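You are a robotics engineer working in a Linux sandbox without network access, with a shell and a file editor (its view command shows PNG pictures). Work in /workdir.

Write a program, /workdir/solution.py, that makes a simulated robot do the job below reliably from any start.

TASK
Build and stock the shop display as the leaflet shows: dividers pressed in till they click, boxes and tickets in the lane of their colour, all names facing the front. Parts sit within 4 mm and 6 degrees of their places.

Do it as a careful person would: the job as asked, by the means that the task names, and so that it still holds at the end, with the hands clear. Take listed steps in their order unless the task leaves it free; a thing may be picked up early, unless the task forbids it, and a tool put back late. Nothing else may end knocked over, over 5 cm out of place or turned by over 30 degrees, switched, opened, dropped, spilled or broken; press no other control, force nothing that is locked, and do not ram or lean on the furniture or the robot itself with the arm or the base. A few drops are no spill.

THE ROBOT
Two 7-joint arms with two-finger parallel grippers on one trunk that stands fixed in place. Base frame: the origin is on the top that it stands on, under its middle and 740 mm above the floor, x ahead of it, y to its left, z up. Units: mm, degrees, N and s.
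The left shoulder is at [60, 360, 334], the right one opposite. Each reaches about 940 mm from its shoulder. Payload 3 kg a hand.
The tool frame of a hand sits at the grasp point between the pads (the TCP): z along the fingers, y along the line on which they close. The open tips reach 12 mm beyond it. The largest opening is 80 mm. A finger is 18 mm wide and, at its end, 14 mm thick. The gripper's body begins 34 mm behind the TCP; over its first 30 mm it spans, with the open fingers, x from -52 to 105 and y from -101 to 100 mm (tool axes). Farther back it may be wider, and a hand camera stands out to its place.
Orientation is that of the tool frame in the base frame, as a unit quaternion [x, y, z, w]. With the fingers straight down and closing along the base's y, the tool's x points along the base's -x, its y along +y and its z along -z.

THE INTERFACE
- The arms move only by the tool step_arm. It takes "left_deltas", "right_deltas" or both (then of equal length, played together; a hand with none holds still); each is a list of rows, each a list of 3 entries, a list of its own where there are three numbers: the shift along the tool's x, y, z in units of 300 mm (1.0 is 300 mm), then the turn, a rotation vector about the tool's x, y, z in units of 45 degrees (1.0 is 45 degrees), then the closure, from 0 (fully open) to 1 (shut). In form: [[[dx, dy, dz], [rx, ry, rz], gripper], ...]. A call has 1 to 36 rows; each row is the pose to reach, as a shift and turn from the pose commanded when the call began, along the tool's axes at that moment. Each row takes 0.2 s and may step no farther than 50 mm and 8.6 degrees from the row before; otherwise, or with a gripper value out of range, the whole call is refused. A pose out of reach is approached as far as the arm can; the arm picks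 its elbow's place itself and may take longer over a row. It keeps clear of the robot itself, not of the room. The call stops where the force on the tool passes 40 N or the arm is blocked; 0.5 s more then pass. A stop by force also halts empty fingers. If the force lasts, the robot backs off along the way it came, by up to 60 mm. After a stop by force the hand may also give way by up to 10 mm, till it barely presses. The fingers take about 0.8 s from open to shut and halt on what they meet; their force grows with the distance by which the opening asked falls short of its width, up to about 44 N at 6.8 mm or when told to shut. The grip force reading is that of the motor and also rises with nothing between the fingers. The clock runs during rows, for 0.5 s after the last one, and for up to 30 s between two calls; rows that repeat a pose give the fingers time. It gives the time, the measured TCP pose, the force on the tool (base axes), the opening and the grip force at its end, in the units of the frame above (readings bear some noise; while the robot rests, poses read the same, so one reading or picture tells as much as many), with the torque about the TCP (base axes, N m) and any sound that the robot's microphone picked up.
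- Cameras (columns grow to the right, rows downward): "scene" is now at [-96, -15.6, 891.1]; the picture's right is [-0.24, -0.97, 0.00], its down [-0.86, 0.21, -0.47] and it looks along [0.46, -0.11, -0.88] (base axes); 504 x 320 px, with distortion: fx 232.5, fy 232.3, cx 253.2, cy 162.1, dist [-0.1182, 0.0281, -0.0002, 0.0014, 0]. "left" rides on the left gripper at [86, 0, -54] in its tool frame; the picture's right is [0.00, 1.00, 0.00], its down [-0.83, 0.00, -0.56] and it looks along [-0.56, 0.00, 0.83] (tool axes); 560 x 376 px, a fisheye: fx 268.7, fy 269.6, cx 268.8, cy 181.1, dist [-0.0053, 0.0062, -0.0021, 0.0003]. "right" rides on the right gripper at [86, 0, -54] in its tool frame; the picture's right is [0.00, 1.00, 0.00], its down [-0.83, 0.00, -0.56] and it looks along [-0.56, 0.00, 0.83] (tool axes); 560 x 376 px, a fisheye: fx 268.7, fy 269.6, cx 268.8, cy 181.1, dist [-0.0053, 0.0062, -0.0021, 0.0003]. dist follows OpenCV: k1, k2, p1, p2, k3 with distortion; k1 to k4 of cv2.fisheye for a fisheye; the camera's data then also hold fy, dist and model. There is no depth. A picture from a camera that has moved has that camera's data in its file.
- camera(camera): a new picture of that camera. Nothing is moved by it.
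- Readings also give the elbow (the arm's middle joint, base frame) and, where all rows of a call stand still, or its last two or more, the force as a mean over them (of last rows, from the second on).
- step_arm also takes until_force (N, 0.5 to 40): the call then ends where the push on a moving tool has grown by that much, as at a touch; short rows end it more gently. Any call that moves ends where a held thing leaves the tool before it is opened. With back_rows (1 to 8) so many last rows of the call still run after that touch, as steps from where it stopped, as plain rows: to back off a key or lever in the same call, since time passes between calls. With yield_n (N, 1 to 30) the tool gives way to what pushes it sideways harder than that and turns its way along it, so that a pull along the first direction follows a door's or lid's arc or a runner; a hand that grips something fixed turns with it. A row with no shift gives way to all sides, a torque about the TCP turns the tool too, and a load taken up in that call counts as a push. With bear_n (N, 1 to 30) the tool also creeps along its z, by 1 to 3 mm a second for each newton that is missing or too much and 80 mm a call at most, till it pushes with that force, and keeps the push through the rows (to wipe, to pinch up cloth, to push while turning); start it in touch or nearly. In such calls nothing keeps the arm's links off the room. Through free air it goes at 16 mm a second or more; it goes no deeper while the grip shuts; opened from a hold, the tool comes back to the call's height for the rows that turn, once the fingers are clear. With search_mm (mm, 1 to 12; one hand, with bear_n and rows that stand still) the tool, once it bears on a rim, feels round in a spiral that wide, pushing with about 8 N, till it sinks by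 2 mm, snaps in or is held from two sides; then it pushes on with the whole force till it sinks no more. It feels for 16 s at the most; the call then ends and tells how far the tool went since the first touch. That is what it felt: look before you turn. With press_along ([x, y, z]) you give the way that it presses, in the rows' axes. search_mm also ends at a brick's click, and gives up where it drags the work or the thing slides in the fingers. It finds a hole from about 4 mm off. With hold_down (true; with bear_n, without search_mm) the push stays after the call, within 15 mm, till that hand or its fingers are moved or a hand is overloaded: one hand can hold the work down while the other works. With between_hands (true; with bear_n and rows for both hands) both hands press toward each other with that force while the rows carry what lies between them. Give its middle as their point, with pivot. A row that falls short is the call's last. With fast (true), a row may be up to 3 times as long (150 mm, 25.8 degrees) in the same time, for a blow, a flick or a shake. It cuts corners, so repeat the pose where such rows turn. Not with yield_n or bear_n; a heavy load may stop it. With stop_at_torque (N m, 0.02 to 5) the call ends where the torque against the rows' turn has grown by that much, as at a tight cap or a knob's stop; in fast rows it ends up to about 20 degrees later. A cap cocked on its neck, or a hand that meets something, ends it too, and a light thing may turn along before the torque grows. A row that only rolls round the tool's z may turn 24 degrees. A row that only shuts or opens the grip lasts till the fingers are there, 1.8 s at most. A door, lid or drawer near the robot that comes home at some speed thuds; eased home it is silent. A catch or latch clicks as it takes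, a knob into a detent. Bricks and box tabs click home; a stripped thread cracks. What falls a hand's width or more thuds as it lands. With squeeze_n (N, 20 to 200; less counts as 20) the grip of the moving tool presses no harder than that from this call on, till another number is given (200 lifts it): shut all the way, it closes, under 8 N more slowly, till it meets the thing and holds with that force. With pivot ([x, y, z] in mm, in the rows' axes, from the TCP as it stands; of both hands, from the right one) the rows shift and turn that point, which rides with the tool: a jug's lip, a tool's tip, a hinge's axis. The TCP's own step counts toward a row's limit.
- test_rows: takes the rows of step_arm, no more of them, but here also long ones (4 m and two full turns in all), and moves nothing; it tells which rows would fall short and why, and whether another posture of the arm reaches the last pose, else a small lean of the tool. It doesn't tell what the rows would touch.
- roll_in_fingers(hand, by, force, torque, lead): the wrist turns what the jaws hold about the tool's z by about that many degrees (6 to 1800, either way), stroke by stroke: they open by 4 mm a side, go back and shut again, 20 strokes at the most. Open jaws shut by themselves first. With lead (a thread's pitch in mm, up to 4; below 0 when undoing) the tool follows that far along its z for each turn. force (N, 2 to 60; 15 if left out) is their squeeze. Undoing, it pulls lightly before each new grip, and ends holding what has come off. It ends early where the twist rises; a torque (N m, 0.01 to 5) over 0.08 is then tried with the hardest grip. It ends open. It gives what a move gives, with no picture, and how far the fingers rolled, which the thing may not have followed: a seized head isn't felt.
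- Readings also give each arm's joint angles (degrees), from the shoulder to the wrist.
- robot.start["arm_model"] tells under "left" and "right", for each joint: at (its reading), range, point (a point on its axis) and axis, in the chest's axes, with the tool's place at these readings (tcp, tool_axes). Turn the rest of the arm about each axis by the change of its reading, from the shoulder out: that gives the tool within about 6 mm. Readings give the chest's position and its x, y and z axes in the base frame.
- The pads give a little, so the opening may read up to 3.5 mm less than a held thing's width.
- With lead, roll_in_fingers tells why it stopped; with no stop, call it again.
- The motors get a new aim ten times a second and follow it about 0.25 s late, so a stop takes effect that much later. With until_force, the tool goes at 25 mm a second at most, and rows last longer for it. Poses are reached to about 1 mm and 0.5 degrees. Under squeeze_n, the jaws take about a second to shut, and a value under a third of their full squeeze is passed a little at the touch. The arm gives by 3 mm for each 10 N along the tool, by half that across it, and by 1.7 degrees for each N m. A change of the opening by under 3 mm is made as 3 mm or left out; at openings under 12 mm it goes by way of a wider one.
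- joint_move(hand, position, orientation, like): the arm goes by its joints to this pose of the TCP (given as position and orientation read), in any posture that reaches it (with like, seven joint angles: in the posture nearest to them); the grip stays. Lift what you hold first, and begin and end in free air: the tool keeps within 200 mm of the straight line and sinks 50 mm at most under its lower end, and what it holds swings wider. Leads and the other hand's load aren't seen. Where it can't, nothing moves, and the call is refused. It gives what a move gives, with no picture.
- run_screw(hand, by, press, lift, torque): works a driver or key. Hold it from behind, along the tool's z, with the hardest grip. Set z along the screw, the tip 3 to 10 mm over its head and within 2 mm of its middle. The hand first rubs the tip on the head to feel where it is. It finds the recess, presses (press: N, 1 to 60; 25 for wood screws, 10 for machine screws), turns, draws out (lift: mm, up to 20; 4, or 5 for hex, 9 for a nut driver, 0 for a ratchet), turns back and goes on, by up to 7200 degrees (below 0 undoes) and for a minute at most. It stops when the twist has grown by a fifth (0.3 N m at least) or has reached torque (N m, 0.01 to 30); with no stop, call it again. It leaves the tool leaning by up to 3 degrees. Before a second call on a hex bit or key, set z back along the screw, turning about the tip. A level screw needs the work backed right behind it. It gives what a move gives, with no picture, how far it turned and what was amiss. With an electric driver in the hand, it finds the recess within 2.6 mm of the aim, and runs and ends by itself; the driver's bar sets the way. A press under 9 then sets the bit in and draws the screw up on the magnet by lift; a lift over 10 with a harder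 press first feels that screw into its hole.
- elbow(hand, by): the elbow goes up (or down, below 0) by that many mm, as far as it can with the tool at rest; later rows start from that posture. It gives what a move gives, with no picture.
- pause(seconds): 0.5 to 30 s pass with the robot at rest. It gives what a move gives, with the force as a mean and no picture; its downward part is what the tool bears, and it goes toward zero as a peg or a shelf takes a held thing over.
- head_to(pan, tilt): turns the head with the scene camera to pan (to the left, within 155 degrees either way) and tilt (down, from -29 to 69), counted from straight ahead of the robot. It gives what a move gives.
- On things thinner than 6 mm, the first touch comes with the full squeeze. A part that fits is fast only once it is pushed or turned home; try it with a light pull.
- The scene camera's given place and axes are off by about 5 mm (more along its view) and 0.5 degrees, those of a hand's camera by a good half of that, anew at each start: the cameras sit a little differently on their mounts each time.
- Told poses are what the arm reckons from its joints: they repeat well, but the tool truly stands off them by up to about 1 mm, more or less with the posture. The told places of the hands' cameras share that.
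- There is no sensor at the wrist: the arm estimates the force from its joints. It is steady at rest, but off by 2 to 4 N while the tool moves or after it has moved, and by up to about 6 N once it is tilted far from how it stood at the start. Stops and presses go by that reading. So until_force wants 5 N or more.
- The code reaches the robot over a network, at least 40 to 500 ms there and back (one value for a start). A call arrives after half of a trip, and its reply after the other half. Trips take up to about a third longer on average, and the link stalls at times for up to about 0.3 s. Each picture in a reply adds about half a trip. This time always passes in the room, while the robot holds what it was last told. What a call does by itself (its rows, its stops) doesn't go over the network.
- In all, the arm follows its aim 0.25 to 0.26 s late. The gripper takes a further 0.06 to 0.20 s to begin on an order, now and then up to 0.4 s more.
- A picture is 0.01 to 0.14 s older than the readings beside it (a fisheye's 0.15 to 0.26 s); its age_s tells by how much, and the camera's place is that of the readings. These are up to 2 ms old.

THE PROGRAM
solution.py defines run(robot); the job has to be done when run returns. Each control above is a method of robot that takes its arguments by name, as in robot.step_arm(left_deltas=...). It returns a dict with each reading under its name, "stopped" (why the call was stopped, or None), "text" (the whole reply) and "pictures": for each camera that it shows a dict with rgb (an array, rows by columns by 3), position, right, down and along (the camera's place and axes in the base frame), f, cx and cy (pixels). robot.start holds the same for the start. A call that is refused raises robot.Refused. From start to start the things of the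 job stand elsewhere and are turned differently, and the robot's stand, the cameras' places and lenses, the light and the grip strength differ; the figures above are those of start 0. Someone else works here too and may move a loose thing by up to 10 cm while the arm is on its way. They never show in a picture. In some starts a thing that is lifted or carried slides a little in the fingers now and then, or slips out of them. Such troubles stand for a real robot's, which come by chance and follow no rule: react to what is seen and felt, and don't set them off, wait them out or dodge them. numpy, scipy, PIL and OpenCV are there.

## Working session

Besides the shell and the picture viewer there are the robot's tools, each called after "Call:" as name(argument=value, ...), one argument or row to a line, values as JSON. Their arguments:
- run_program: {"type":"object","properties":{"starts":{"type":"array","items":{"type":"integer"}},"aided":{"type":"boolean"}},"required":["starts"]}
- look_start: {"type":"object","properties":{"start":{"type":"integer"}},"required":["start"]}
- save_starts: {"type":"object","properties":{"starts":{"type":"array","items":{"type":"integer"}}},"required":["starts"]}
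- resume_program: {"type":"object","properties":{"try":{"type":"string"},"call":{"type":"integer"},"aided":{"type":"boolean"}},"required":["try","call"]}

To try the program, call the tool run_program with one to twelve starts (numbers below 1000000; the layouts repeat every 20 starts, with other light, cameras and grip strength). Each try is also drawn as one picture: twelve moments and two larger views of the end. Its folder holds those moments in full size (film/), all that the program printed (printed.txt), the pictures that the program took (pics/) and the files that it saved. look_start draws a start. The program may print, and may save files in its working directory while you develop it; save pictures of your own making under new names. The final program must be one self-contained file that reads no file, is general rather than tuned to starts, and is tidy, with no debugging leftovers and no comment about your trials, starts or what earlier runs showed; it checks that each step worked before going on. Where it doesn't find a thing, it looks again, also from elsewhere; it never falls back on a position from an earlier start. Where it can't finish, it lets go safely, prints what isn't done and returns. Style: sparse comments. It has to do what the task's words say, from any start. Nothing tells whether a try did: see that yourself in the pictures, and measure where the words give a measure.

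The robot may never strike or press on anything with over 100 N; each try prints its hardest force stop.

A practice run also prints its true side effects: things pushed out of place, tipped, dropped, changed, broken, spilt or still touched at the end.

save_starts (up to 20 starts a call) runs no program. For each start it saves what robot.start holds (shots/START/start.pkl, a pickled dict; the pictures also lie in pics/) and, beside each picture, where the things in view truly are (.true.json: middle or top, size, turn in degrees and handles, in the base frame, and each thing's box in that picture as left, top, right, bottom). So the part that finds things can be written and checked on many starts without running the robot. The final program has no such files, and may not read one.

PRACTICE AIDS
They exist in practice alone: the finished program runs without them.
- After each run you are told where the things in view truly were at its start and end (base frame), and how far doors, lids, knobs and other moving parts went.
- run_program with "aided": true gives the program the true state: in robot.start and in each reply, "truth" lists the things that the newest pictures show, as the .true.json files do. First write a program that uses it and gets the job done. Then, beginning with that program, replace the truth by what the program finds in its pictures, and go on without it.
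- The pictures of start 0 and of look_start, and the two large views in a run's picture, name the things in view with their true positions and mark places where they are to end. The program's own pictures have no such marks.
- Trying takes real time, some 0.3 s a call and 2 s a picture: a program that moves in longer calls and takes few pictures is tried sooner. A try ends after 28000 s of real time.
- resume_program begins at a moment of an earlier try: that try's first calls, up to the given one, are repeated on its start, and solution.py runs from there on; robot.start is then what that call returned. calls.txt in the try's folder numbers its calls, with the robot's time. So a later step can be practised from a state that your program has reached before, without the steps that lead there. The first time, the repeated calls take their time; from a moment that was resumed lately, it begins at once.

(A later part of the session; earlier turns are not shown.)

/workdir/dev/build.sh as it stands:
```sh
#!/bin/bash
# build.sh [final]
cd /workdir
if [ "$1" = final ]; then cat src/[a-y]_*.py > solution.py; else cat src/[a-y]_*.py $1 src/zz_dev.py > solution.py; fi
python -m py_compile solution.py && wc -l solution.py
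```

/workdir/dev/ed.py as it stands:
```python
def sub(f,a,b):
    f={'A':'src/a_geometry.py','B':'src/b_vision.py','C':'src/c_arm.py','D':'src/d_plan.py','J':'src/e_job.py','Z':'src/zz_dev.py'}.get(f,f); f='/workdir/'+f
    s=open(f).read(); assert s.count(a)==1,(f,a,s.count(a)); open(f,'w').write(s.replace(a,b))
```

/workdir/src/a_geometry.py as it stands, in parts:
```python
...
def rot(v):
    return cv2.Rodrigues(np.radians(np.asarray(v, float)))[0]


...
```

```bash
cd /workdir; sed -n 148,205p src/b_vision.py; cat src/d_plan.py
```

```text
    def votes(self, colour, others):
        """For or against a part of that colour at each pixel; neither where a known thing accounts for it."""
        like = np.maximum(self.likeness(colour), self.likeness('header') * (colour == 'panel'))
        like = cv2.morphologyEx(like, cv2.MORPH_CLOSE, np.ones((9, 9), np.uint8))
        pro, con = like * self.open, (1 - like) * self.open
        for thing in others:
            con *= 1 - self.cover(thing.shape.prisms, thing.pose, 1)
            if colour in LANES and thing.kind == 'base':
                pro *= 1 - self.cover(lane(LANES[colour]), thing.pose, 2)
            elif colour not in LANES or colour == thing.colour:
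                pro *= 1 - self.cover(thing.shape.prisms, thing.pose, 2)
        return cv2.GaussianBlur(pro - con, (0, 0), 1.5)


class Edges:
    """The edges of a thing that a view should show, and the picture's profile across them."""

    def __init__(self, view, thing, others, reach):
        shape, T = thing.shape, thing.pose
        eye = carry(inv(T), view.camera()[:3, 3])
        facing = ((eye - shape.at) * shape.faces).sum(-1) > 0
        clipped = thing.kind == 'ticket' and thing.upright and T[2, 3] < BOARD + 3
        k = np.flatnonzero(facing.any(0) & (shape.at[:, 2] > (13 if clipped else -1)))
        k = k[view.shows(carry(T, shape.at[k]), [thing] + others)]
        self.view, self.at = view, shape.at[k]
        self.outline = (shape.convex & ~facing.all(0))[k]
        self.uv = view.project(carry(T, self.at))
        along = view.project(carry(T, self.at + shape.along[k])) - self.uv
        self.length = np.linalg.norm(along, axis=1)
        along = unit(along)
        out = view.project(carry(T, self.at + 0.3 * shape.faces[:, k].sum(0))) - self.uv
        self.normal = along[:, ::-1] * (-1, 1)
        self.normal *= np.where((self.normal * out).sum(1) < 0, -1, 1)[:, None]
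        self.steps = np.arange(-reach, reach + 0.1, 0.5)
        self.across = self.uv[:, None] + self.steps[:, None] * self.normal[:, None]
        strip = sum(sample(view.tone, self.across + s * along[:, None]) for s in (-1.5, 0, 1.5)) / 3
        self.strength = np.linalg.norm(np.gradient(strip, 0.5, axis=1), axis=2) * sample(view.open, self.across)

    def response(self, colour):
        response = self.strength / (self.strength + 0.08)
        if colour != 'base':
            like = self.view.likeness(colour)
            step = 1.5 * self.normal[:, None]
            leaving = sample(like, self.across - step) - sample(like, self.across + step)
            response = response + 0.7 * self.outline[:, None] * leaving
        return response

    def nearest(self, within):
        """The offset of the strongest edge nearby, and its weight."""
        s = self.strength
        peak = (s[:, 1:-1] >= s[:, 2:]) & (s[:, 1:-1] > s[:, :-2])
        score = peak * s[:, 1:-1] * np.exp(-0.5 * (self.steps[1:-1] / (0.6 * within)) ** 2)
        j, i = score.argmax(1) + 1, np.arange(len(s))
        a, b, c = s[i, j - 1], s[i, j], s[i, j + 1]
        offset = self.steps[j] + np.clip(0.25 * (a - c) / (a - 2 * b + c - 1e-9), -0.5, 0.5)
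        return offset, peak.any(1) * ramp(b, 0.02, 0.12) * np.minimum(self.length, 1)

    def rates(self, T, moves, camera=False):


# ---------------------------------------------------------------- planning

class Grip:
    """A way to hold a part: the tool's pose in the part's frame, and the width between the pads.

    The part is let go `drop` above its seat; the fingers go `sink` deeper than planned, down to the table.
    """

    def __init__(self, point, closing, approach, width, cost, drop=0.0, sink=0.0):
        self.pose = pose(point, np.c_[np.cross(closing, approach), closing, approach])
        self.width, self.cost, self.drop, self.sink = width, cost, drop, sink


def grips(axis, width, points, tilts, cost=0.0, lead=0.0, back=0.0):
    """Grips that close along an axis, best first. A lead toward the camera brings a long part's end into view."""
    return [Grip(point + lead * np.cross(flip * axis, -Z) + back * rot(axis * tilt) @ Z, flip * axis,
                 rot(axis * tilt) @ -Z, width, cost + 0.5 * i + 0.3 * j)
            for i, point in enumerate(points) for j, tilt in enumerate(tilts) for flip in (1, -1)]


def pinches(axis, width, points, approach):
    """Grips across the edges of a flat part; the points lie in the face that it rests on."""
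    return [Grip(point - 14 * approach, flip * axis, approach, width, ROUGH + 0.3 * i, sink=2.3)
            for i, point in enumerate(np.array(points, float)) for flip in (1, -1)]


def body_room(shape, grip):
    body = Shape(hand(0).prisms[:len(BODY)])
    return body.distance(carry(inv(grip.pose), shape.at)).min()


@lru_cache(None)
def hands_room(first, second):
    """The room between two hands that share a part, as they come, shut and go."""
    return min(hand(a.width + gap).distance(carry(inv(a.pose) @ backed(b.pose, back), hand(b.width + gap).at)).min()
               for a, b in ((first, second), (second, first)) for gap, back in ((0, 0), (16, 0), (16, 25), (16, 50)))


# A grip that costs this much only serves to bring a part to where it can be taken better.
ROUGH = 6
TILTS = (0, 15, -15, 30, -30, 45, -45, 60, -60)
ROUND = (90, -90, 68, -68, 112, -112, 45, -45, 135, -135, 158, -158)
GRIPS = {
    'divider': (grips(Y, 4, [(24, 0, 53)], (30, 20, 40, 10, 50, 0, -15, -30))
                + grips(Y, 4, [(-27, 0, 30), (-27, 0, 10)], ROUND, ROUGH)
                + [g for s in (1, -1) for x, width in ((-27, 48), (-10, 54), (-50.5, 25))
                   for g in pinches(Z, width, [(x, 2 * s, width / 2)], s * Y)]),
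    'rail': (grips(X, 4, [(0, 0, 36.5)], TILTS[:5], lead=9) + grips(X, 4, [(0, 0, 33)], TILTS[:7], 2)
             + grips(X, 4, [(0, 54, 33), (0, -54, 33), (0, 75, 33), (0, -75, 33)], TILTS[:7], ROUGH)
             + pinches(Z, 34, [(2, y, 17) for y in (54, -54, 68, -68, 42, -42)], X)
             + pinches(rot(19.3 * Y) @ Z, 36, [(-7.6, y, 18.4) for y in (54, -54, 68, -68, 42, -42)],
                       rot(19.3 * Y) @ -X)),
    'panel': grips(X, 4, [(0, 0, 145)], TILTS[:5], lead=10),
    'box': (grips(X, 26, [(0, 0, 63)], TILTS) + grips(Y, 46, [(0, 0, 63)], TILTS, 1.5)
            + [g for axis, width in ((X, 26), (Y, 46))
               for g in grips(axis, width, [(0, 0, 22), (0, 0, 12), (0, 0, 34)], ROUND, ROUGH, back=5)]),
    'ticket': (grips(Y, 40, [(0, 0, 34)], TILTS + (52, -52), ROUGH)
               + grips(Y, 40, [(0, 0, 8)], ROUND, ROUGH + 2, back=7)
               + [g for s in (1, -1) for g in pinches(Y, 40, [(1.5 * s, 0, 11)], s * X)
                  + pinches(Z, 38, [(1.5 * s, 0, 19)], s * X)])}
# In its pocket a ticket leaves room for the fingertips only at its top: it drops the last bit.
GRIPS['ticket'] += [Grip((-1.5, 0, 32) + 12 * rot(Y * tilt) @ Z, flip * Y, rot(Y * tilt) @ -Z, 40,
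                         1 - flip - tilt / 30, 7.5) for tilt in (-14, -20, -30) for flip in (1, -1)]
GRIPS = {kind: [g for g in some if body_room(SHAPES[kind], g) > 0] for kind, some in GRIPS.items()}
HOVER = {'divider': 50, 'rail': 45, 'panel': 75, 'box': 55, 'ticket': 36}


@dataclass(eq=False)
class Move:
    """One hand's share of a carry: how it holds the thing, from where and to where."""
    arm: Arm
    thing: Thing
    grip: Grip
    opening: float
    cost: float
    start: np.ndarray = None
    target: np.ndarray = None
    final: bool = False
    handed: bool = False


class Bench:
    """What is known about the table."""

    def __init__(self, arms):
        self.base, self.things, self.holders, self.furniture, self.barred = None, [], [], [], []
        self.fixed = [Thing('pole', np.eye(4))] + [
            Thing('column', pose(arm.shoulder * (1, 1, 0), rot(X * 90))) for arm in arms]
        self.cells = grid(np.arange(-160, 161, 4.0), np.arange(-440, 441, 4.0), [0])
        self.bare = np.zeros(len(self.cells))

    def lay_out(self, T):
        self.base, self.furniture = Thing('base', T), [Thing('furniture', T), Thing('board', T)]

    def others(self, *things):
        return [t for t in [self.base] + self.things if t not in things]

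    def loose(self, kind, colour):
        return [t for t in self.things if (t.kind, t.colour) == (kind, colour) and not t.placed]

    def note_bare(self, view):
        uv = view.project(carry(self.base.pose, self.cells))
        self.bare = np.maximum(self.bare, sample(cv2.erode(view.likeness('wood') * view.open, None), uv))

    def note_holder(self, thing):
        """A thin part that is found standing square on the board stands in a holder."""
        kind, base = thing.kind + ' holder', self.base.pose
        if (kind in SHAPES and thing.upright and thing.pose[2, 3] < BOARD + 4 and abs(thing.pose[:3, 0] @ base[:3, 1]) < 0.2
                and all(np.linalg.norm((h.pose - thing.pose)[:3, 3]) > 30 for h in self.holders)):
            self.holders.append(Thing(kind, pose(at_height(thing.pose, BOARD)[:3, 3], base[:3, :3])))

    def room(self, shape, T, without=()):
        """The distance from a shape at T to everything else, up to 25 mm."""
        points, back = carry(T, shape.at), inv(T)
        room = min(25, points[:, 2].min() + 1)
        for thing in self.fixed + self.furniture + self.barred + self.holders + self.others(*without):
            if thing.shape.distance(carry(inv(thing.pose) @ T, shape.middle)) > shape.radius + 25:
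                continue
            for body, at in ((thing.shape, carry(inv(thing.pose), points)),
                             (shape, carry(back @ thing.pose, thing.shape.at))):
                near = at[((at > body.lo - 25) & (at < body.hi + 25)).all(1)]
                if len(near):
                    room = min(room, body.distance(near).min())
        return room

    def hand_room(self, thing, tool, opening):
        """The room for a hand that comes down on the thing."""
        room = 25
        for height in (0, 20, 50, 90):
            room = min(room, self.room(hand(opening), raised(tool, height), [thing]))
            if room < 0:
                break
        return room

    def paths(self, arm, goal):
        """Ways up, across at the lowest safe height, and down; or across below the higher end."""
        low, high = sorted((arm.aim[2, 3], goal[2, 3]))
        ends = min(self.carry_room(arm, T) for T in (arm.aim, goal)) - 1.5
        for margin, heights in product((12, 4, -3), (np.arange(high, max(high, 340) + 1, 15),
                                                     np.arange(low, high - 20, 20))):
            for height in heights:
                start = at_height(arm.aim, height)
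                across = [arm.outward(T) for T in [start] + arm.line(start, at_height(goal, height), 25)]
                legs = arm.line(arm.aim, across[0], 25) + arm.line(across[-1], goal, 25)
                if (all(self.carry_room(arm, T) > margin for T in across)
                        and all(self.carry_room(arm, T) > min(margin, ends) for T in legs)):
                    yield across[:1] + across + across[-1:] + [goal, goal]
                    break

    def carry_room(self, arm, T):
        room = self.room(hand(round(max(arm.opening, arm.asked) / 4) * 4 + 4), T, [arm.load])
        if arm.load:
            room = min(room, self.room(arm.load.shape, T @ inv(arm.hold), [arm.load]))
        return room

    def vantage(self, arm, target, yaw, down, distance):
        """A pose from which the hand's camera sees the target, as near to the wished one as can be."""
        changes = grid([0, 20, -20, 45, -45, 90, -90], [0, 10, -10, 20, -20], [0, 40, 80, -30])
        for turn, dip, back in sorted(changes, key=lambda c: np.abs(c) @ (1, 1.5, 0.5)):
            T = aimed(target, yaw + turn, down + dip, distance + back)
            if arm.reaches(T) and arm.stretch(T) > 228 and self.room(hand(80), T) > 15:
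                return T
        return None

    def spots(self, thing, near, margin):
        """Bare places on the board for a thing to stand in, nearest first."""
        taken = self.cells[self.bare < 0.5]
        places = [pose((x, y, 0), rot(Z * yaw))
                  for x, y, yaw in grid(range(-100, 101, 25), range(-330, 331, 30), range(0, 360, 30))]
        for T in sorted(places, key=lambda T: np.linalg.norm(carry(self.base.pose, T[:3, 3]) - near)):
            if not (np.abs(carry(inv(T), taken)[:, :2]) < thing.shape.hi[:2] + margin).all(1).any():
                T = self.base.pose @ T
                if all(self.room(thing.shape, shifted(T, Z * z), [thing]) > 8 for z in (10, 45, 80, 115)):
                    yield T

    def stands(self, thing):
        """Where the thing can stand upright to be taken anew, nearest first."""
        if thing.kind in ('box', 'rail'):
            return self.spots(thing, thing.middle, 12)
        free = [h.pose for h in self.holders if h.kind == thing.kind + ' holder'
                and all(np.linalg.norm((t.pose - h.pose)[:3, 3]) > 15 for t in self.others(thing))]
        return [T @ pose(R=rot(Z * yaw)) for T in sorted(free, key=lambda T: np.linalg.norm(T[:3, 3] - thing.middle))
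                for yaw in (0, 180)]


class Planner:
    """A plan is a list of moves. Between two of them the thing changes hands, or stands somewhere for a new grip."""

    def __init__(self, bench, arms):
        self.bench, self.arms = bench, arms
        self.doubts = Counter()

    def effort(self, arm, grip, T):
        return grip.cost / 2 + self.doubts[arm, grip] + arm.strain(T @ grip.pose)

    def takes(self, arm, thing, grip, start):
        """The move with which the arm can take the thing from the start, if it can."""
        tool = start @ grip.pose
        if abs(tool[2, 1]) < 0.75 and arm.reaches(tool) and arm.reaches(arm.outward(raised(tool, 50))):
            room, opening = max((min(self.bench.hand_room(thing, tool, grip.width + 2 * gap), gap - 2),
                                 grip.width + 2 * gap) for gap in (10, 5))
            if room > 1.5:
                cost = self.effort(arm, grip, start) - 0.5 * room + 3 * abs(tool[2, 1])
                return Move(arm, thing, grip, opening, cost, start=start)
        return None

    def leaves(self, arm, thing, grip, goal, final):
        """The move with which the arm can leave the thing at the goal, if it can."""
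        target = shifted(goal, Z * grip.drop * final)
        tool = target @ grip.pose
        fitting = (grip.cost < ROUGH if final else not grip.sink) and self.doubts[arm, grip] < 2
        if fitting and arm.reaches(tool) and arm.reaches(raised(tool, HOVER[thing.kind])):
            room = self.bench.hand_room(thing, tool, grip.width + 10)
            if room > (0.8 if final else 3):
                cost = self.effort(arm, grip, goal) - 0.4 * min(room, 5)
                return Move(arm, thing, grip, grip.width + 16, cost, target=target, final=final)
        return None

    def beginnings(self, thing, start, rough):
        moves = (self.takes(arm, thing, grip, start) for arm in self.arms for grip in GRIPS[thing.kind]
                 if (rough or grip.cost < ROUGH) and self.doubts[arm, grip] < 2)
        return list(filter(None, moves))

    def endings(self, thing, goal, final):
        moves = (self.leaves(arm, thing, grip, goal, final) for arm in self.arms for grip in GRIPS[thing.kind])
        return list(filter(None, moves))

    def direct(self, beginnings, goal, final):
        """Plans in which one hand carries the thing to the goal, best first."""
        pairs = ((a, self.leaves(a.arm, a.thing, a.grip, goal, final)) for a in beginnings)
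        moves = [replace(a, target=b.target, final=final, cost=a.cost + b.cost) for a, b in pairs if b]
        return ([move] for move in sorted(moves, key=lambda move: move.cost))

    def passing(self, beginnings, goal, final):
        """Plans in which one hand takes the thing and gives it to the other, best first."""
        endings = self.endings(beginnings[0].thing, goal, final) if beginnings else []
        pairs = [(a, b) for a, b in product(beginnings, endings)
                 if a.arm is not b.arm and 55 < angle(a.grip.pose[:3, 2], b.grip.pose[:3, 2]) < 125]
        for a, b in sorted(pairs, key=lambda pair: pair[0].cost + pair[1].cost):
            if hands_room(a.grip, b.grip) > 3.5:
                for T in islice(self.meetings(a.thing, {a.arm: a.grip, b.arm: b.grip}), 2):
                    yield [replace(a, target=T, handed=True), replace(b, start=T)]

    def meetings(self, thing, holds):
        """Poses in the air in which both hands can hold the thing, each leaning to its own side."""
        left, right = (holds[arm].pose for arm in self.arms)
        up, across = -unit(left[:3, 2] + right[:3, 2]), unit(right[:3, 2] - left[:3, 2])
        turned = pose(R=np.array([np.cross(across, up), across, up])) @ pose(-(left + right)[:3, 3] / 2)
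        middle = self.bench.base.middle[1]
        sides = sorted((190, 0, -190), key=lambda y: abs(middle + y - thing.middle[1]))
        for z, y, yaw in grid([130, 180, 230, 280], sides, [0, 30, -30]):
            T = pose((390, middle + y, z), rot(Z * yaw)) @ turned
            tools = [(arm, backed(T @ grip.pose, back)) for arm, grip in holds.items() for back in (0, 70)]
            if (all(arm.reaches(tool) and arm.roll(tool) < 130 for arm, tool in tools)
                    and all(self.bench.room(hand(64), tool, [thing]) > 20 for _, tool in tools)
                    and self.bench.room(thing.shape, T, [thing]) > 20):
                yield T

    def routes(self, thing, start, goal, way, stops):
        """Plans that begin in that way and stand the thing down so many times before the goal."""
        beginnings = self.beginnings(thing, start, stops > 0 or way != self.direct)
        if not stops:
            yield from way(beginnings, goal, True)
            return
        for stand in islice(self.bench.stands(thing), 60 if beginnings else 0):
            firsts = list(islice(way(beginnings, stand, False), 2))
            for rest in islice(self.routes(thing, stand, goal, self.direct, stops - 1), 2 if firsts else 0):
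                yield from (first + rest for first in firsts)

    def by_sliding(self, thing, *route):
        """Slides of the panel along its holder that make room for such a route, best first."""
        moves = []
        for panel in self.bench.loose('panel', 'panel'):
            start, beginnings = panel.pose, self.beginnings(panel, panel.pose, False)
            holder = next((h.pose for h in self.bench.holders if h.kind == 'panel holder'), start)
            for shift in (0, 50, -50, 75, -75, 100, -100, 115, 130):
                target = shifted(start, holder[:3, 1] * (shift - (start - holder)[:3, 3] @ holder[:3, 1]))
                if np.linalg.norm(target - start) < 20 or self.bench.room(PANEL, shifted(target, Z * 20), [panel]) < 3:
                    continue
                panel.pose = target
                after = next(self.routes(thing, thing.pose, *route), None)
                panel.pose = start
                for move, in islice(self.direct(beginnings, target, False), 2 if after else 0):
                    moves.append(replace(move, cost=sum(m.cost for m in after) + abs(shift) / 200))
        return ([move] for move in sorted(moves, key=lambda move: move.cost))

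    def plans(self, things, goal):
        """Ways to bring one of the things to the goal, the simplest first."""
        kind = things[0].kind
        for way, stops in product((self.direct, self.passing), range(3 if kind == 'ticket' else 2)):
            for thing in things:
                yield from islice(self.routes(thing, thing.pose, goal, way, stops), 16)
            if kind in ('rail', 'divider'):
                yield from self.by_sliding(things[0], goal, way, stops)
```

```bash
cd /workdir; cat src/e_job.py
```

```text
# ---------------------------------------------------------------- the job

KIT = ([('panel', 'panel', 1)] + [('box', c, 2) for c in LANES] + [('ticket', c, 1) for c in LANES]
       + [('divider', 'divider', 4), ('rail', 'rail', 1)])
# The leaflet's stages. Each step is a kind of part, its colour, and its place on the base.
STAGES = [[('divider', 'divider', (0, y, 9)) for y in SLOTS],
          [('rail', 'rail', (-42, 0, 9))],
          [('box', c, (-23, y, 21)) for c, y in reversed(LANES.items())],
          [('box', c, (20.3, y, 44.5)) for c, y in reversed(LANES.items())],
          [('panel', 'panel', (42, 0, 9))],
          [('ticket', c, (-45.7, LANES[c], 13)) for c in ('orange', 'teal', 'purple')]]
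# Where to look for the kit, from the base: target, heading, pitch and distance of the camera.
SURVEY = {'left': [((20, 240), -130, 55, 290), ((20, 260), -200, 60, 280), ((10, 300), 0, 80, 260),
                   ((10, 190), 20, 70, 260)],
          'right': [((-40, -200), 0, 85, 290), ((0, -320), 0, 75, 300), ((60, -270), 120, 65, 330),
                    ((70, -200), 0, 90, 290)]}
# Parts are aimed toward a chamfer or wall to slide on; a divider lands front first, so its catch takes the push.
BIAS = {'rail': pose(0.7 * X), 'panel': pose(-0.7 * X), 'ticket': pose(1.3 * X, rot(-4 * Y)), 'box': np.eye(4),
        'divider': pose(R=rot(-0.9 * Y))}
SIDEWAYS = [(0, 0), (0, 0.9), (0, -0.9), (0, 1.8), (0, -1.8), (1, 0.4), (1, -0.4), (-1, 0.4), (-1, -0.4),
            (0, 2.7), (0, -2.7), (1, 1.3), (1, -1.3), (-1, 1.3), (-1, -1.3)]
NUDGES = {'rail': SIDEWAYS, 'panel': SIDEWAYS, 'divider': SIDEWAYS[:9],
          'box': [(0, 0), (0, 2), (0, -2)],
          'ticket': [(0, 0), (0.8, 0), (-0.8, 0), (0, 1.5), (0, -1.5), (1.6, 0), (-1.6, 0)]}
STAND_NUDGES = {'ticket': [(x, 0) for x in (0, 1.2, -1.2, 2.4, -2.4)], 'divider': [(0, 0), (0, 1.5), (0, -1.5)],
                'panel': [(0, 0), (1.5, 0), (-1.5, 0)], 'box': [(0, 0)], 'rail': [(0, 0)]}
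SQUEEZE = {'box': 20, 'ticket': 20}
SHORT = {'divider': 4.5, 'rail': 6, 'panel': 6, 'box': 10, 'ticket': 2.5}
LONG = ('rail', 'panel')


class Job:
    def __init__(self, robot):
        self.robot = robot
        self.left, self.right = self.arms = [Arm(robot, 'left'), Arm(robot, 'right')]
        self.bench = Bench(self.arms)
        self.planner = Planner(self.bench, self.arms)
        self.active, self.done = None, []

    # Getting about

    def follow(self, arm, goal):
        for path in self.bench.paths(arm, goal):
            if arm.manages(path[:-4:3] + path[-3:-1]):
                return arm.play(arm.through(path))
        raise Blocked(f'no free way for the {arm.name} hand')

    def swing(self, arm, goal):
        if np.linalg.norm(arm.aim - goal) > 1:
            if arm.aim[2, 3] < 275:
                self.follow(arm, arm.above(arm.aim))
            arm.swing(goal)

    def engage(self, arm, goal=None):
        """One arm works at a time. It turns toward a far goal by its joints: straight moves let the elbow sag."""
        if self.active not in (None, arm):
            self.swing(self.active, self.active.home)
        self.active = arm
        if goal is not None and not arm.load:
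            turn = arm.bearing(arm.above(goal)) - arm.bearing(arm.above(arm.aim))
            if arm.sag > 25 or abs(turn) > 30 or arm.bearing(arm.aim) > 120:
                self.swing(arm, arm.above(goal))

    def travel(self, arm, goal):
        self.engage(arm, goal)
        self.follow(arm, goal)

    def look(self, arm):
        view = arm.look()
        if arm.wood is not None:
            self.bench.note_bare(view)
        return view

    def tour(self, arm, wishes):
        """Takes those of the wished views that the arm can get to."""
        views = []
        for wish in wishes:
            goal = self.bench.vantage(arm, *wish)
            if goal is not None:
                with suppress(Blocked):
                    self.travel(arm, goal)
                    views.append(self.look(arm))
        return views

    # Finding things

    def find_base(self):
        for arm in self.arms:
            arm.move(at_height(arm.aim, 320))
            arm.swing(arm.aloft(20 * arm.side))
        for pan, tilt in ((None, None), (0, 62), (25, 55), (-25, 55)):
            if pan is not None:
                self.robot.head_to(pan=pan, tilt=tilt)
            T = spot_base(View(self.robot.camera(camera='scene')['pictures']['scene']))
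            if T is not None:
                return self.bench.lay_out(T)
        raise Trouble('the base is not in sight')

    def calibrate(self, arm):
        """Finds the base and the error of the camera's mount together, from three sides."""
        bench = self.bench
        for turn in (0, 20, -20):
            target = bench.base.pose[:3, 3] + 25 * Z
            views = self.tour(arm, [(target, turn - arm.side * yaw, down, 200)
                                    for yaw, down in ((0, 85), (90, 55), (180, 65))])
            arm.mount_error = np.eye(4)
            base = fit(bench.base, views[:1], [], [9, 9, 0.01, 0.01, 0.01, 4], 3)
            for searches in (2, 0):
                base = fit(base, views, [], [3, 3, 0.5, 0.1, 0.1, 0.7], searches, arm)
            note('calibrate', arm.name, base.pose[:3, 3], base.quality, arm.mount_error[:3, 3])
            if len(views) == 3 and base.quality > 0.6:
                arm.base = base.pose
                bench.lay_out(base.pose)
                ring = carry(base.pose, grid(np.arange(-90, 91, 10), [-125, -115, 115, 125], [0]))
                arm.wood = np.median(np.concatenate(
                    [sample(v.hue, v.project(ring[v.shows(ring, [base])])) for v in views]), 0)[:2]
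                for view in views:
                    bench.note_bare(view)
                return views
        raise Trouble('the base cannot be made out')

    def take_stock(self, views, lo, hi, kinds=GRIPS):
        """Checks the known parts against the views, and looks between lo and hi for those that are missing."""
        bench = self.bench
        for thing in [t for t in bench.things if not t.placed]:
            if ((thing.middle > lo) & (thing.middle < hi))[:2].all() and self.is_gone(thing, views):
                note('gone', str(thing))
                bench.things.remove(thing)
        for kind, colour, count in KIT:
            missing = count - sum((t.kind, t.colour) == (kind, colour) for t in bench.things)
            if missing and kind in kinds:
                bench.things += detect(kind, colour, views, bench.others(), bench.fixed + bench.furniture[:1],
                                       lo, hi, missing)
        for thing in bench.things:
            if thing.kind in PRINT and not thing.placed and thing.plain < 0.25:
                thing.plain = read_print(thing, views, bench.others(thing))
            bench.note_holder(thing)
        note('stock', [(str(t), t.middle.round(), round(heading(t.pose)), round(t.quality, 2), round(t.plain, 2)) for t in bench.things if not t.placed and ((t.middle > lo) & (t.middle < hi))[:2].all()])

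    def is_gone(self, thing, views):
        seen = fit(thing, views, self.bench.others(thing), looseness(thing) / 2)
        return seen.seen > 30 and seen.quality < 0.3

    def survey(self, arm, views, kinds):
        centre = self.bench.base.pose
        wishes = [(carry(centre, (*at, 20)), *how) for at, *how in SURVEY[arm.name]]
        views = views + self.tour(arm, wishes)
        corners = carry(centre, grid([-170, 210], [-110 * arm.side, 470 * arm.side], [0]))
        self.take_stock(views, corners.min(0), corners.max(0), kinds)

    def nearer_arm(self, point):
        return self.left if point[1] > self.bench.base.middle[1] + 90 else self.right

    def study(self, thing, arm=None):
        """Close views of a thing's two faces."""
        across = thing.pose[:3, 1 if thing.kind != 'divider' or not thing.upright else 0]
        yaw = np.degrees(np.arctan2(-across[0], across[1]))
        return self.tour(arm or self.nearer_arm(thing.middle),
                         [(thing.middle, yaw + turn, down, 170) for turn, down in ((15, 55), (165, 55), (-60, 70))])

    def find_front(self, thing):
        views, others = self.study(thing), self.bench.others(thing)
        seen = settle(thing, views, others)
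        if seen.quality > 0.4:
            if thing.kind in PRINT:
                seen.plain = read_print(seen, views, others)
            note('front', str(thing), thing.plain, seen.plain, rotvec(seen.pose @ inv(thing.pose)), truth(seen))
            thing.pose, thing.shape = seen.pose, seen.shape
        thing.plain = 1.0

    def look_around(self, point, distance=240):
        """Takes stock near a point, from three sides."""
        arm = self.nearer_arm(point)
        target = np.r_[point[:2], 30]
        middle = arm.split(pose(target, DOWN))
        views = self.tour(arm, [(target, middle[1] - middle[2] + turn, down, distance)
                                for turn, down in ((-110, 65), (0, 75), (110, 65))])
        if views:
            self.take_stock(views, target - 170, target + 170)
        return views

    def get_ready(self):
        self.find_base()
        self.bench.barred = [Thing('unseen', self.bench.base.pose)]
        for arm, kinds in ((self.left, ('box', 'ticket')), (self.right, GRIPS)):
            self.survey(arm, self.calibrate(arm)[:1], kinds)
        self.bench.barred = []

    def find(self, kind, colour):
        for attempt in range(5):
            found = self.bench.loose(kind, colour)
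            for thing in found:
                if thing.plain < 0.25:
                    self.find_front(thing)
            if found:
                return found
            side = 1 if kind in ('box', 'ticket') else -1
            self.look_around(carry(self.bench.base.pose, [(-50, 230 * side, 0), (60, 250 * side, 0), (60, 0, 0),
                                                          (0, -220 * side, 0), (-60, 0, 0)][attempt]), 220)
        raise Trouble('it is nowhere to be seen')

    # Handling

    def workable(self, move):
        arm = move.arm
        tools = [T @ move.grip.pose for T in (move.start, move.target)]
        high = [arm.outward(raised(T, 60)) for T in tools]
        self.engage(arm, high[0])
        return arm.manages([high[0], tools[0], high[0], high[1], tools[1]])

    def next_plan(self, things, goal):
        things = sorted(things, key=lambda t: (not t.upright, np.linalg.norm(t.middle - goal[:3, 3])))
        for plan in self.planner.plans(things, goal):
            if all(self.workable(move) for move in reversed(plan)):
                return plan[:1 + plan[0].handed]
        raise Trouble('no hand can get at it')

    def pick(self, move):
        arm, thing, grip, bench = move.arm, move.thing, move.grip, self.bench
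        arm.asked = move.opening
        for _ in range(3):
            tool = thing.pose @ grip.pose
            depth = max(thing.heights[1] - tool[2, 3], 0)
            self.travel(arm, arm.outward(raised(tool, depth + 38)))
            views = [self.look(arm)]
            seen = fit(thing, views, bench.others(thing), looseness(thing) / 2)
            note('pick', str(thing), arm.name, grip.pose[:3, 3], rotvec(tool @ inv(pose(R=DOWN))).round(), 'moved', seen.middle - thing.middle, rotvec(seen.pose @ inv(thing.pose)), round(seen.quality, 2), round(seen.seen), truth(seen))
            if seen.quality < 0.45:
                seen = fit(thing, views + self.study(thing, arm), bench.others(thing), looseness(thing), 2)
                if seen.quality < 0.45:
                    bench.things.remove(thing)
                    raise Trouble(f'the {thing} is not where it was')
                self.travel(arm, arm.outward(raised(seen.pose @ grip.pose, depth + 38)))
            shift = np.linalg.norm(seen.middle - thing.middle)
            thing.pose = seen.pose
            if shift < 4:
                break
        for other in bench.others(thing, bench.base):
            if not other.placed and other.distance(thing.middle) < 150 and self.is_gone(other, views):
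                bench.things.remove(other)
                raise Trouble(f'the {other} is not where it was')
        arm.move(raised(thing.pose @ grip.pose, depth + 18))
        self.grasp(move)
        arm.origin = thing.pose

    def grasp(self, move):
        arm, thing, grip = move.arm, move.thing, move.grip
        tool = backed(thing.pose @ grip.pose, -grip.sink)
        for _ in range(2):
            arm.move(tool, until_force=9, touching=True)
            if np.linalg.norm((arm.tool - tool)[:3, 3]) < 2.5:
                break
        else:
            raise Trouble(f'the fingers met something beside the {thing}')
        arm.grip(0, squeeze_n=SQUEEZE.get(thing.kind, 200))
        note('grasp', str(thing), arm.name, grip.width, arm.opening, arm.force, truth(thing))
        if not max(grip.width - 4.5, 1.5) < arm.opening < grip.width + 3:
            arm.grip(move.opening)
            raise Trouble(f'the fingers missed the {thing}')
        # The pads square the part up and centre it.
        off = inv(thing.pose @ grip.pose) @ arm.tool
        arm.hold = grip.pose @ pose(off[:3, 3] * (1, 0, 1), rot(Y * rotvec(off)[1]))
        arm.load, arm.width, arm.origin, arm.heard = thing, arm.opening, None, ''
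        thing.shape = SHAPES[thing.kind]

    def bring(self, arm, T):
        """Lifts the load and carries it to T."""
        arm.move(shifted(arm.aim, Z * 22), step=10)
        self.travel(arm, T @ arm.hold)
        if not arm.holds():
            raise Trouble(f'the {arm.load} slipped out')
        arm.load.pose = arm.tool @ inv(arm.hold)

    def hand_over(self, giving, taking):
        giver, taker, thing, bench = giving.arm, taking.arm, giving.thing, self.bench
        self.bring(giver, giving.target)
        bench.barred = [Thing('hand', giver.tool, shape=hand(round(giver.opening)))]
        self.active, taker.asked = taker, taking.opening
        try:
            self.travel(taker, backed(thing.pose @ taking.grip.pose, 55))
            seen = fit(thing, [self.look(taker)], bench.others(thing) + bench.barred,
                       twists_about(thing.shape.middle, np.eye(3), [1.5] * 6))
            note('pass', str(thing), taker.name, taking.grip.pose[:3, 3], seen.middle - thing.middle, rotvec(seen.pose @ inv(thing.pose)), round(seen.quality, 2), round(seen.seen), truth(seen), truth(thing))
            if seen.quality > 0.5:
                thing.pose = seen.pose
            taker.move(backed(thing.pose @ taking.grip.pose, 35))
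            self.grasp(taking)
        finally:
            spare, self.active = (giver, taker) if taker.load else (taker, giver)
            bench.barred, spare.load = [], None
            spare.grip(min(spare.opening + 14, 80))
            away = backed(spare.aim, 70)
            spare.move(away, spare.outward(at_height(away, max(away[2, 3], 280))), step=20, touching=True)
            spare.swing(spare.home)

    def check_hold(self, arm, view):
        """Measures again how a long load sits in the fingers."""
        if not arm.holds():
            raise Trouble(f'the {arm.load} slipped out')
        load = arm.load
        load.pose = arm.tool @ inv(arm.hold)
        note('held', str(load), truth(load))
        if load.kind in LONG:
            seen = fit(load, [view], self.bench.others(load),
                       twists_about(arm.hold[:3, 3], np.eye(3), [0.3, 1.5, 1.2, 2, 0.3, 0.3]))
            note('hold', str(load), (inv(load.pose) @ seen.pose)[:3, 3], rotvec(inv(load.pose) @ seen.pose), round(seen.quality, 2), round(seen.seen), truth(seen))
            if seen.quality > 0.5:
                load.pose, arm.hold = seen.pose, inv(seen.pose) @ arm.tool

    def sight(self, arm, view, target):
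        """The target, corrected by where this view shows the base."""
        bench = self.bench
        base = fit(bench.base.at(arm.base), [view], bench.things, [0.7, 0.7, 0.5, 0.1, 0.1, 0.2], 0)
        note('base', base.pose[:3, 3] - arm.base[:3, 3], rotvec(base.pose), round(base.quality, 2), round(base.seen))
        return base.pose @ inv(bench.base.pose) @ target

    def put(self, arm, target, final):
        kind = arm.load.kind
        self.bring(arm, shifted(target, Z * HOVER[kind]))
        for nudge in NUDGES[kind] if final else STAND_NUDGES[kind]:
            view = self.look(arm)
            self.check_hold(arm, view)
            seat = self.sight(arm, view, target) @ BIAS[kind] if final else target
            if self.lower(arm, seat @ pose((*nudge, 0)), final):
                break
            arm.move(shifted(arm.aim, Z * (target[2, 3] + HOVER[kind] - (arm.aim @ inv(arm.hold))[2, 3])), step=12)
        else:
            raise Trouble(f'the {arm.load} does not go in')
        clicked = not final or kind != 'divider' or self.press(arm, 22)
        self.let_go(arm, seat)
        if not clicked:
            self.press_divider(arm, seat)

    def lower(self, arm, seat, final):
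        """Feels the load down; True if it gets to its seat."""
        kind, tool = arm.load.kind, seat @ arm.hold
        hanging = kind == 'ticket' and final
        if hanging:
            ahead = shifted(tool, -4 * seat[:3, 0])
            arm.move(shifted(ahead, Z * HOVER[kind]))
            arm.move(shifted(ahead, Z * 9), until_force=8)
        arm.move(shifted(tool, Z * (9 if hanging else HOVER[kind])), touching=hanging)
        for _ in range(4):
            before = arm.tool[2, 3]
            touched = arm.move(shifted(tool, -Z * (0 if hanging else 5)), until_force=7, touching=True)
            short = arm.tool[2, 3] - tool[2, 3]
            note('lower', kind, touched, round(short, 1), arm.force, arm.heard)
            if short < SHORT[kind]:
                return True
            if before - arm.tool[2, 3] < 3:
                break
        return False

    def press(self, arm, force):
        """Pushes down harder and harder until something clicks."""
        for _ in range(14):
            if 'snap' in arm.heard or 'click' in arm.heard or arm.force[2] > force:
                break
            arm.move(shifted(arm.aim, -Z * (2 if arm.force[2] < 26 else 1)), touching=True)
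            note('press', arm.tool[2, 3], arm.force, arm.heard)
        return 'snap' in arm.heard or 'click' in arm.heard

    def press_divider(self, arm, seat):
        """Presses on the middle of the divider's top edge with the shut fingertips."""
        R = arm.aim[:3, :3]
        tip = max((R @ (x, 0, 12) for x in (-9, 9)), key=lambda p: p @ seat[:3, :3] @ (0.34, 0, -1))
        arm.grip(0)
        for x in (0, -8, 8):
            tool = pose(carry(seat, (x, 0, 55 + 0.34 * x)) - tip, R)
            arm.move(shifted(tool, 25 * Z))
            arm.move(shifted(tool, -3 * Z), until_force=7)
            clicked = self.press(arm, 34)
            arm.move(arm.outward(shifted(tool, 45 * Z)), step=15)
            if clicked:
                return
        raise Trouble('the divider does not click')

    def let_go(self, arm, rest=None):
        if arm.force[2] > 4:
            arm.move(shifted(arm.aim, Z * min(arm.force[2] / 3.3 - 0.5, 8)), touching=True)
        arm.load.pose = arm.tool @ inv(arm.hold) if rest is None else rest
        arm.grip(max(arm.width + 10, 14))
        arm.load = None
        arm.move(raised(arm.aim, 25), arm.outward(raised(arm.aim, 55)), step=15, touching=True)

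    def slide(self, arm, target):
        """Slides the panel along its holder, upright; where a notch catches, it tries a little to one side."""
        start = arm.load.pose
        way = (target - start)[:3, 3] * (1, 1, 0)
        end, foot = shifted(arm.aim, way), carry(start, 7 * Z)
        origin = twist(np.r_[1.5 * Z, rotvec(pose(R=self.bench.base.pose[:3, :3]) @ inv(start))], foot) @ arm.aim
        for side, yaw in ((0, 0), (2, 0), (-2, 0), (0, 1), (0, -1), (4, 0), (-4, 0), (1.5, 1.5), (-1.5, -1.5), (0, 0)):
            line = shifted(origin, side * start[:3, 0]) @ pose(R=rot(origin[2, :3] * yaw))
            done = (arm.tool - line)[:3, 3] @ unit(way)
            arm.move(shifted(line, unit(way) * max(done - 5, 0)), touching=True)
            if not arm.move(shifted(line, way), until_force=9, touching=True):
                arm.move(end, touching=True)
                return self.let_go(arm)
            note('slide caught', side, arm.tool[:3, 3])
        self.let_go(arm)
        raise Trouble('the panel does not slide')

    def confirm(self, thing, goal, views):
        """Checks that a part sits at its goal; before saying no, it looks more closely."""
        for closely in (False, True):
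            views = views + self.study(thing) if closely else views
            expected = thing.at(goal)
            seen = fit(expected, views, self.bench.others(thing), looseness(expected) / 2, 1 + closely)
            off, skew = seen.middle - expected.middle, rotvec(seen.pose @ inv(goal))
            note('confirm', str(thing), off, skew, round(seen.quality, 2), round(seen.seen), truth(seen), truth(thing.at(goal)))
            if seen.quality > 0.35 and np.linalg.norm(off) < 3 and np.linalg.norm(skew) < 5:
                thing.pose = goal
                return
        thing.placed = False
        thing.pose = seen.pose
        if seen.quality < 0.35:
            self.bench.things.remove(thing)
        raise Trouble(f'the {thing} does not sit right')

    def advance(self, plan, kind, goal):
        """Carries out a plan; True if that puts a part in its place."""
        arm, thing = plan[-1].arm, plan[-1].thing
        self.pick(plan[0])
        if thing.kind != kind:
            self.slide(arm, plan[0].target)
            return False
        if len(plan) > 1:
            self.hand_over(*plan)
        self.put(arm, plan[-1].target, plan[-1].final)
        if plan[-1].final:
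            self.confirm(thing, goal, [self.look(arm)])
            thing.placed = True
        return plan[-1].final

    def complete(self, stage):
        """Does the steps of a stage. One that gives trouble waits till the others have made room."""
        failures, tries, doubts = Counter(), Counter(), {step: Counter() for step in stage}
        while steps := [step for step in stage if step not in self.done]:
            step = min(steps, key=lambda s: failures[s] + 2 * all(not t.upright for t in self.bench.loose(*s[:2])))
            kind, colour, place = step
            goal, plan, self.planner.doubts = self.bench.base.pose @ pose(place), [], doubts[step]
            tries[step] += 1
            if failures[step] >= 7 or tries[step] > 14:
                raise Trouble(f'too many attempts with the {Thing(kind, None, colour)} failed')
            note('STEP', step, tries[step])
            try:
                plan = self.next_plan(self.find(kind, colour), goal)
                if self.advance(plan, kind, goal):
                    self.done.append(step)
            except Trouble as trouble:
                note('TROUBLE', trouble)
                print(f'Trouble with the {Thing(kind, None, colour)}: {trouble}.')
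                failures[step] += 1 if plan else 2
                for move in plan:
                    doubts[step][move.arm, move.grip] += 1 if isinstance(trouble, Blocked) else 0.5
                with suppress(Trouble):
                    self.empty_hand()
                suspects = [move.thing for move in plan] + self.bench.loose(kind, colour) + [self.bench.base]
                with suppress(Trouble):
                    self.look_around(suspects[0].middle)

    def empty_hand(self):
        """Sets down what is still held, back in its place or on a bare spot, and lifts the hand."""
        arm, thing = self.active, self.active.load
        arm.play([arm.aim], touching=True)
        if thing and arm.holds() and arm.origin is not None:
            with suppress(Trouble):
                self.put(arm, arm.origin, False)
        if arm.load and arm.holds():
            self.set_down(arm)
        if arm.load:
            thing.pose, arm.load = arm.tool @ inv(arm.hold), None
            self.bench.things.remove(thing)
        arm.move(arm.outward(raised(arm.aim, 50)), step=15, touching=True)

    def set_down(self, arm):
        thing, bench = arm.load, self.bench
        lean = laid_flat(thing.at(arm.tool @ inv(arm.hold) if arm.origin is None else arm.origin))
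        stance = np.eye(4) if arm.origin is None else at_height(pose(R=lean.pose[:3, :3]), lean.pose[2, 3] - BOARD)
        for spot in (spot for margin in (35, 12) for spot in bench.spots(thing, arm.tool[:3, 3], margin)):
            tool = spot @ stance @ arm.hold
            if arm.reaches(tool) and bench.hand_room(thing, tool, round(arm.width) + 10) > 0:
                with suppress(Trouble):
                    self.bring(arm, shifted(spot @ stance, 40 * Z))
                break
        if arm.holds():
            arm.move(at_height(arm.aim, 12), until_force=7, touching=True)
            self.let_go(arm)


def run(robot):
    job = Job(robot)
    try:
        job.get_ready()
        for stage in STAGES:
            job.complete(stage)
        print('The display is built and stocked.')
    except Trouble as trouble:
        left = [str(Thing(step[0], None, step[1])) for stage in STAGES for step in stage if step not in job.done]
        print(f'Stopped: {trouble}. Not done: {", ".join(left)}.')
    if job.active:
        with suppress(Trouble):
            job.swing(job.active, job.active.home)
```

```bash
cd /workdir; cat dev/ed.py; cat dev/n.sh; cat dev/lib.py | head -80; ls runs | tail -20; python - <<'P'
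import sys; sys.path.insert(0,'dev')
from ed import sub
sub('A','(355, 265)], 40, 600)','(355, 265)], 50, 600)')
sub('D','''[(2, y, 17) for y in (54, -54, 68, -68, 42, -42)], X)''','''[(2, y, 17) for y in RAIL_POINTS], X)''')
sub('D','''[(-7.6, y, 18.4) for y in (54, -54, 68, -68, 42, -42)],
                       rot(19.3 * Y) @ -X)),''','''[(-7.6, y, 18.4) for y in RAIL_POINTS], rot(19.3 * Y) @ -X)),''')
sub('D','''GRIPS = {
    'divider':''','''RAIL_POINTS = (54, -54, 68, -68, 42, -42, 14, -14, 0)
GRIPS = {
    'divider':''')
sub('D',"'box': 55,","'box': 62,")
P
dev/build.sh
```

```text
def sub(f,a,b):
    f={'A':'src/a_geometry.py','B':'src/b_vision.py','C':'src/c_arm.py','D':'src/d_plan.py','J':'src/e_job.py','Z':'src/zz_dev.py'}.get(f,f); f='/workdir/'+f
    s=open(f).read(); assert s.count(a)==1,(f,a,s.count(a)); open(f,'w').write(s.replace(a,b))
#!/bin/bash
# n.sh RUN FROM TO [width] : notes between two calls
awk -v a=$2 -v b=$3 '{n=substr($1,2,length($1)-2)+0; if(n>=a&&n<=b)print}' /workdir/runs/$1/notes.txt | grep -v "^\S* \(base\|press\|held\|TEST\)" | sed 's/array(//g; s/\.,/,/g; s/\.\])/]/g; s/  */ /g' | cut -c1-${4:-200}
import glob, pickle, sys, time
import numpy as np, cv2
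for _f in sorted(glob.glob('/workdir/src/[a-y]_*.py')):
    exec(compile(open(_f).read(), _f, 'exec'), globals())
np.set_printoptions(precision=2, suppress=True, linewidth=160)
def loadlog(d):
    L = pickle.load(open(d + '/log.pkl', 'rb'))
    for n, k, r in L[1:]:
        for p in r['pictures'].values(): p['rgb'] = cv2.imdecode(p['rgb'], 1)
    return L
class FakeRobot:
    Refused = RuntimeError
    def __init__(s, L): s.start = L[0][2]
def views_of(L, arms=None):
    arms = arms or {n: Arm(FakeRobot(L), n) for n in ('left', 'right')}
    out = {'left': [], 'right': [], 'scene': []}
    for i, (n, k, r) in enumerate(L[1:], 1):
        if 'left_position' in r:
            for a in arms.values(): a.read(r)
        if n == 'camera':
            c = k['camera']; v = View(r['pictures'][c], arms.get(c)); v.call = i; out[c].append(v)
    return arms, out
KIND = {'rail': 'rail', 'panel': 'panel', 'box': 'box', 'ticket': 'ticket', 'divider': 'divider'}
def truths(r):
    out = []
    for t in r['truth']:
        k = t['name'].split()[-1]
        if k not in KIND: continue
        S = dict(rail=RAIL, panel=PANEL, box=BOX, ticket=TICKET, divider=DIVIDER)[k]
        R = rot(Z * (t['yaw'] + 90))
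        out.append((k, t['name'].split()[0] if k in ('box', 'ticket') else k, S, pose(np.array(t['centre']) - R @ S.middle, R), t))
    return out
def true_base(r):
    t = [t for t in r['truth'] if t['name'] == 'teal price ticket'][0]['centre']
    return pose((t[0] + 100, t[1] - 260, 9.))
def save(name, ims, cols=1):
    h = max(i.shape[0] for i in ims); w = max(i.shape[1] for i in ims)
    W = np.zeros((h * ((len(ims) + cols - 1) // cols), w * cols, 3), np.uint8)
    for k, i in enumerate(ims):
        if i.ndim == 2: i = np.dstack([i] * 3)
        W[h * (k // cols):h * (k // cols) + i.shape[0], w * (k % cols):w * (k % cols) + i.shape[1]] = i
    cv2.imwrite(name, W[..., ::-1])
def overlay(v, items, sc=3, gamma=1., pad=15, crop=True):
    im = cv2.resize((255 * (v.rgb / 255.) ** gamma).astype(np.uint8), None, fx=sc, fy=sc, interpolation=cv2.INTER_CUBIC)
    Q = []
    for S, T in items:
        eye = carry(inv(T), v.camera()[:3, 3]); k = ~S.hides(eye, S.at)
        q = np.round((v.project(carry(T, S.at[k])) + .5) * sc - .5).astype(int)
        q = q[(q[:, 0] >= 0) & (q[:, 1] >= 0) & (q[:, 0] < im.shape[1]) & (q[:, 1] < im.shape[0])]
        im[q[:, 1], q[:, 0]] = (255, 255, 0); Q.append(q)
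    Q = np.concatenate(Q)
    if crop and len(Q):
        lo = np.maximum(Q.min(0) - pad * sc, 0); hi = Q.max(0) + pad * sc; im = im[lo[1]:hi[1], lo[0]:hi[0]]
    return np.ascontiguousarray(im[::-1, ::-1] if v.arm else im)
SURVEYS = sorted(glob.glob('/workdir/runs/008_*') + glob.glob('/workdir/runs/009_*'))
def note(*a): print(*a)
def truth(t): return ''
def restore(run, k):
    src = open('/workdir/src/zz_dev.py').read(); a = src.index('def _restore'); g = dict(globals(), _pickle=pickle)
    exec(src[a:src.index('_install, _ready')], g)
    L = [pickle.load(open(f'/workdir/runs/{run}/log.pkl', 'rb'))[0]]
    if 'arm_model' not in L[0][2]: L = [(0, 0, pickle.load(open('/workdir/shots/0/start.pkl', 'rb')))]
    job = Job(FakeRobot(L)); g['_restore'](job, [x for x in pickle.load(open(f'/workdir/runs/{run}/snaps.pkl', 'rb')) if x[0] == k][0][2])
    return job
from types import SimpleNamespace
def cases(who, runs=None):
    for f in sorted(glob.glob('/workdir/dev/data/*.pkl')):
        run = f.split('/')[-1][:-4]
        if runs and not any(r in run for r in runs): continue
        L = pickle.load(open(f'/workdir/runs/{run}/log.pkl', 'rb'))
        for c in pickle.load(open(f, 'rb')):
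            if c['who'] != who: continue
            mk = lambda t: Thing(t[0], t[1], t[2], FRAMED_RAIL if t[3] else None)
            def view(call, st):
                p = dict(L[call][2]['pictures'][st['name']]); p['rgb'] = cv2.imdecode(p['rgb'], 1); return View(p, SimpleNamespace(**st))
            th = mk(c['thing']); tr = [x for x in L[c['views'][-1][0]][2].get('truth', []) if x['name'].endswith(th.kind)]
            tr = min(tr, key=lambda x: np.linalg.norm(th.middle - x['centre'])) if tr else None
            yield SimpleNamespace(run=run, call=c['call'], thing=th, others=[mk(o) for o in c['others']], hold=c['hold'], truth=tr,
                                  get=lambda c=c, view=view: [view(*v) for v in c['views']])
STEPS = [s for st in STAGES for s in st]
021_start7
022_start8
023_start7
024_start23
024_start24
024_start26
024_start29
024_start31
024_start36
025_start0
026_start40
026_start47
027_start41
027_start42
027_start43
027_start46
027_start48
027_start56
028_start1
029_start1
1764 solution.py
```

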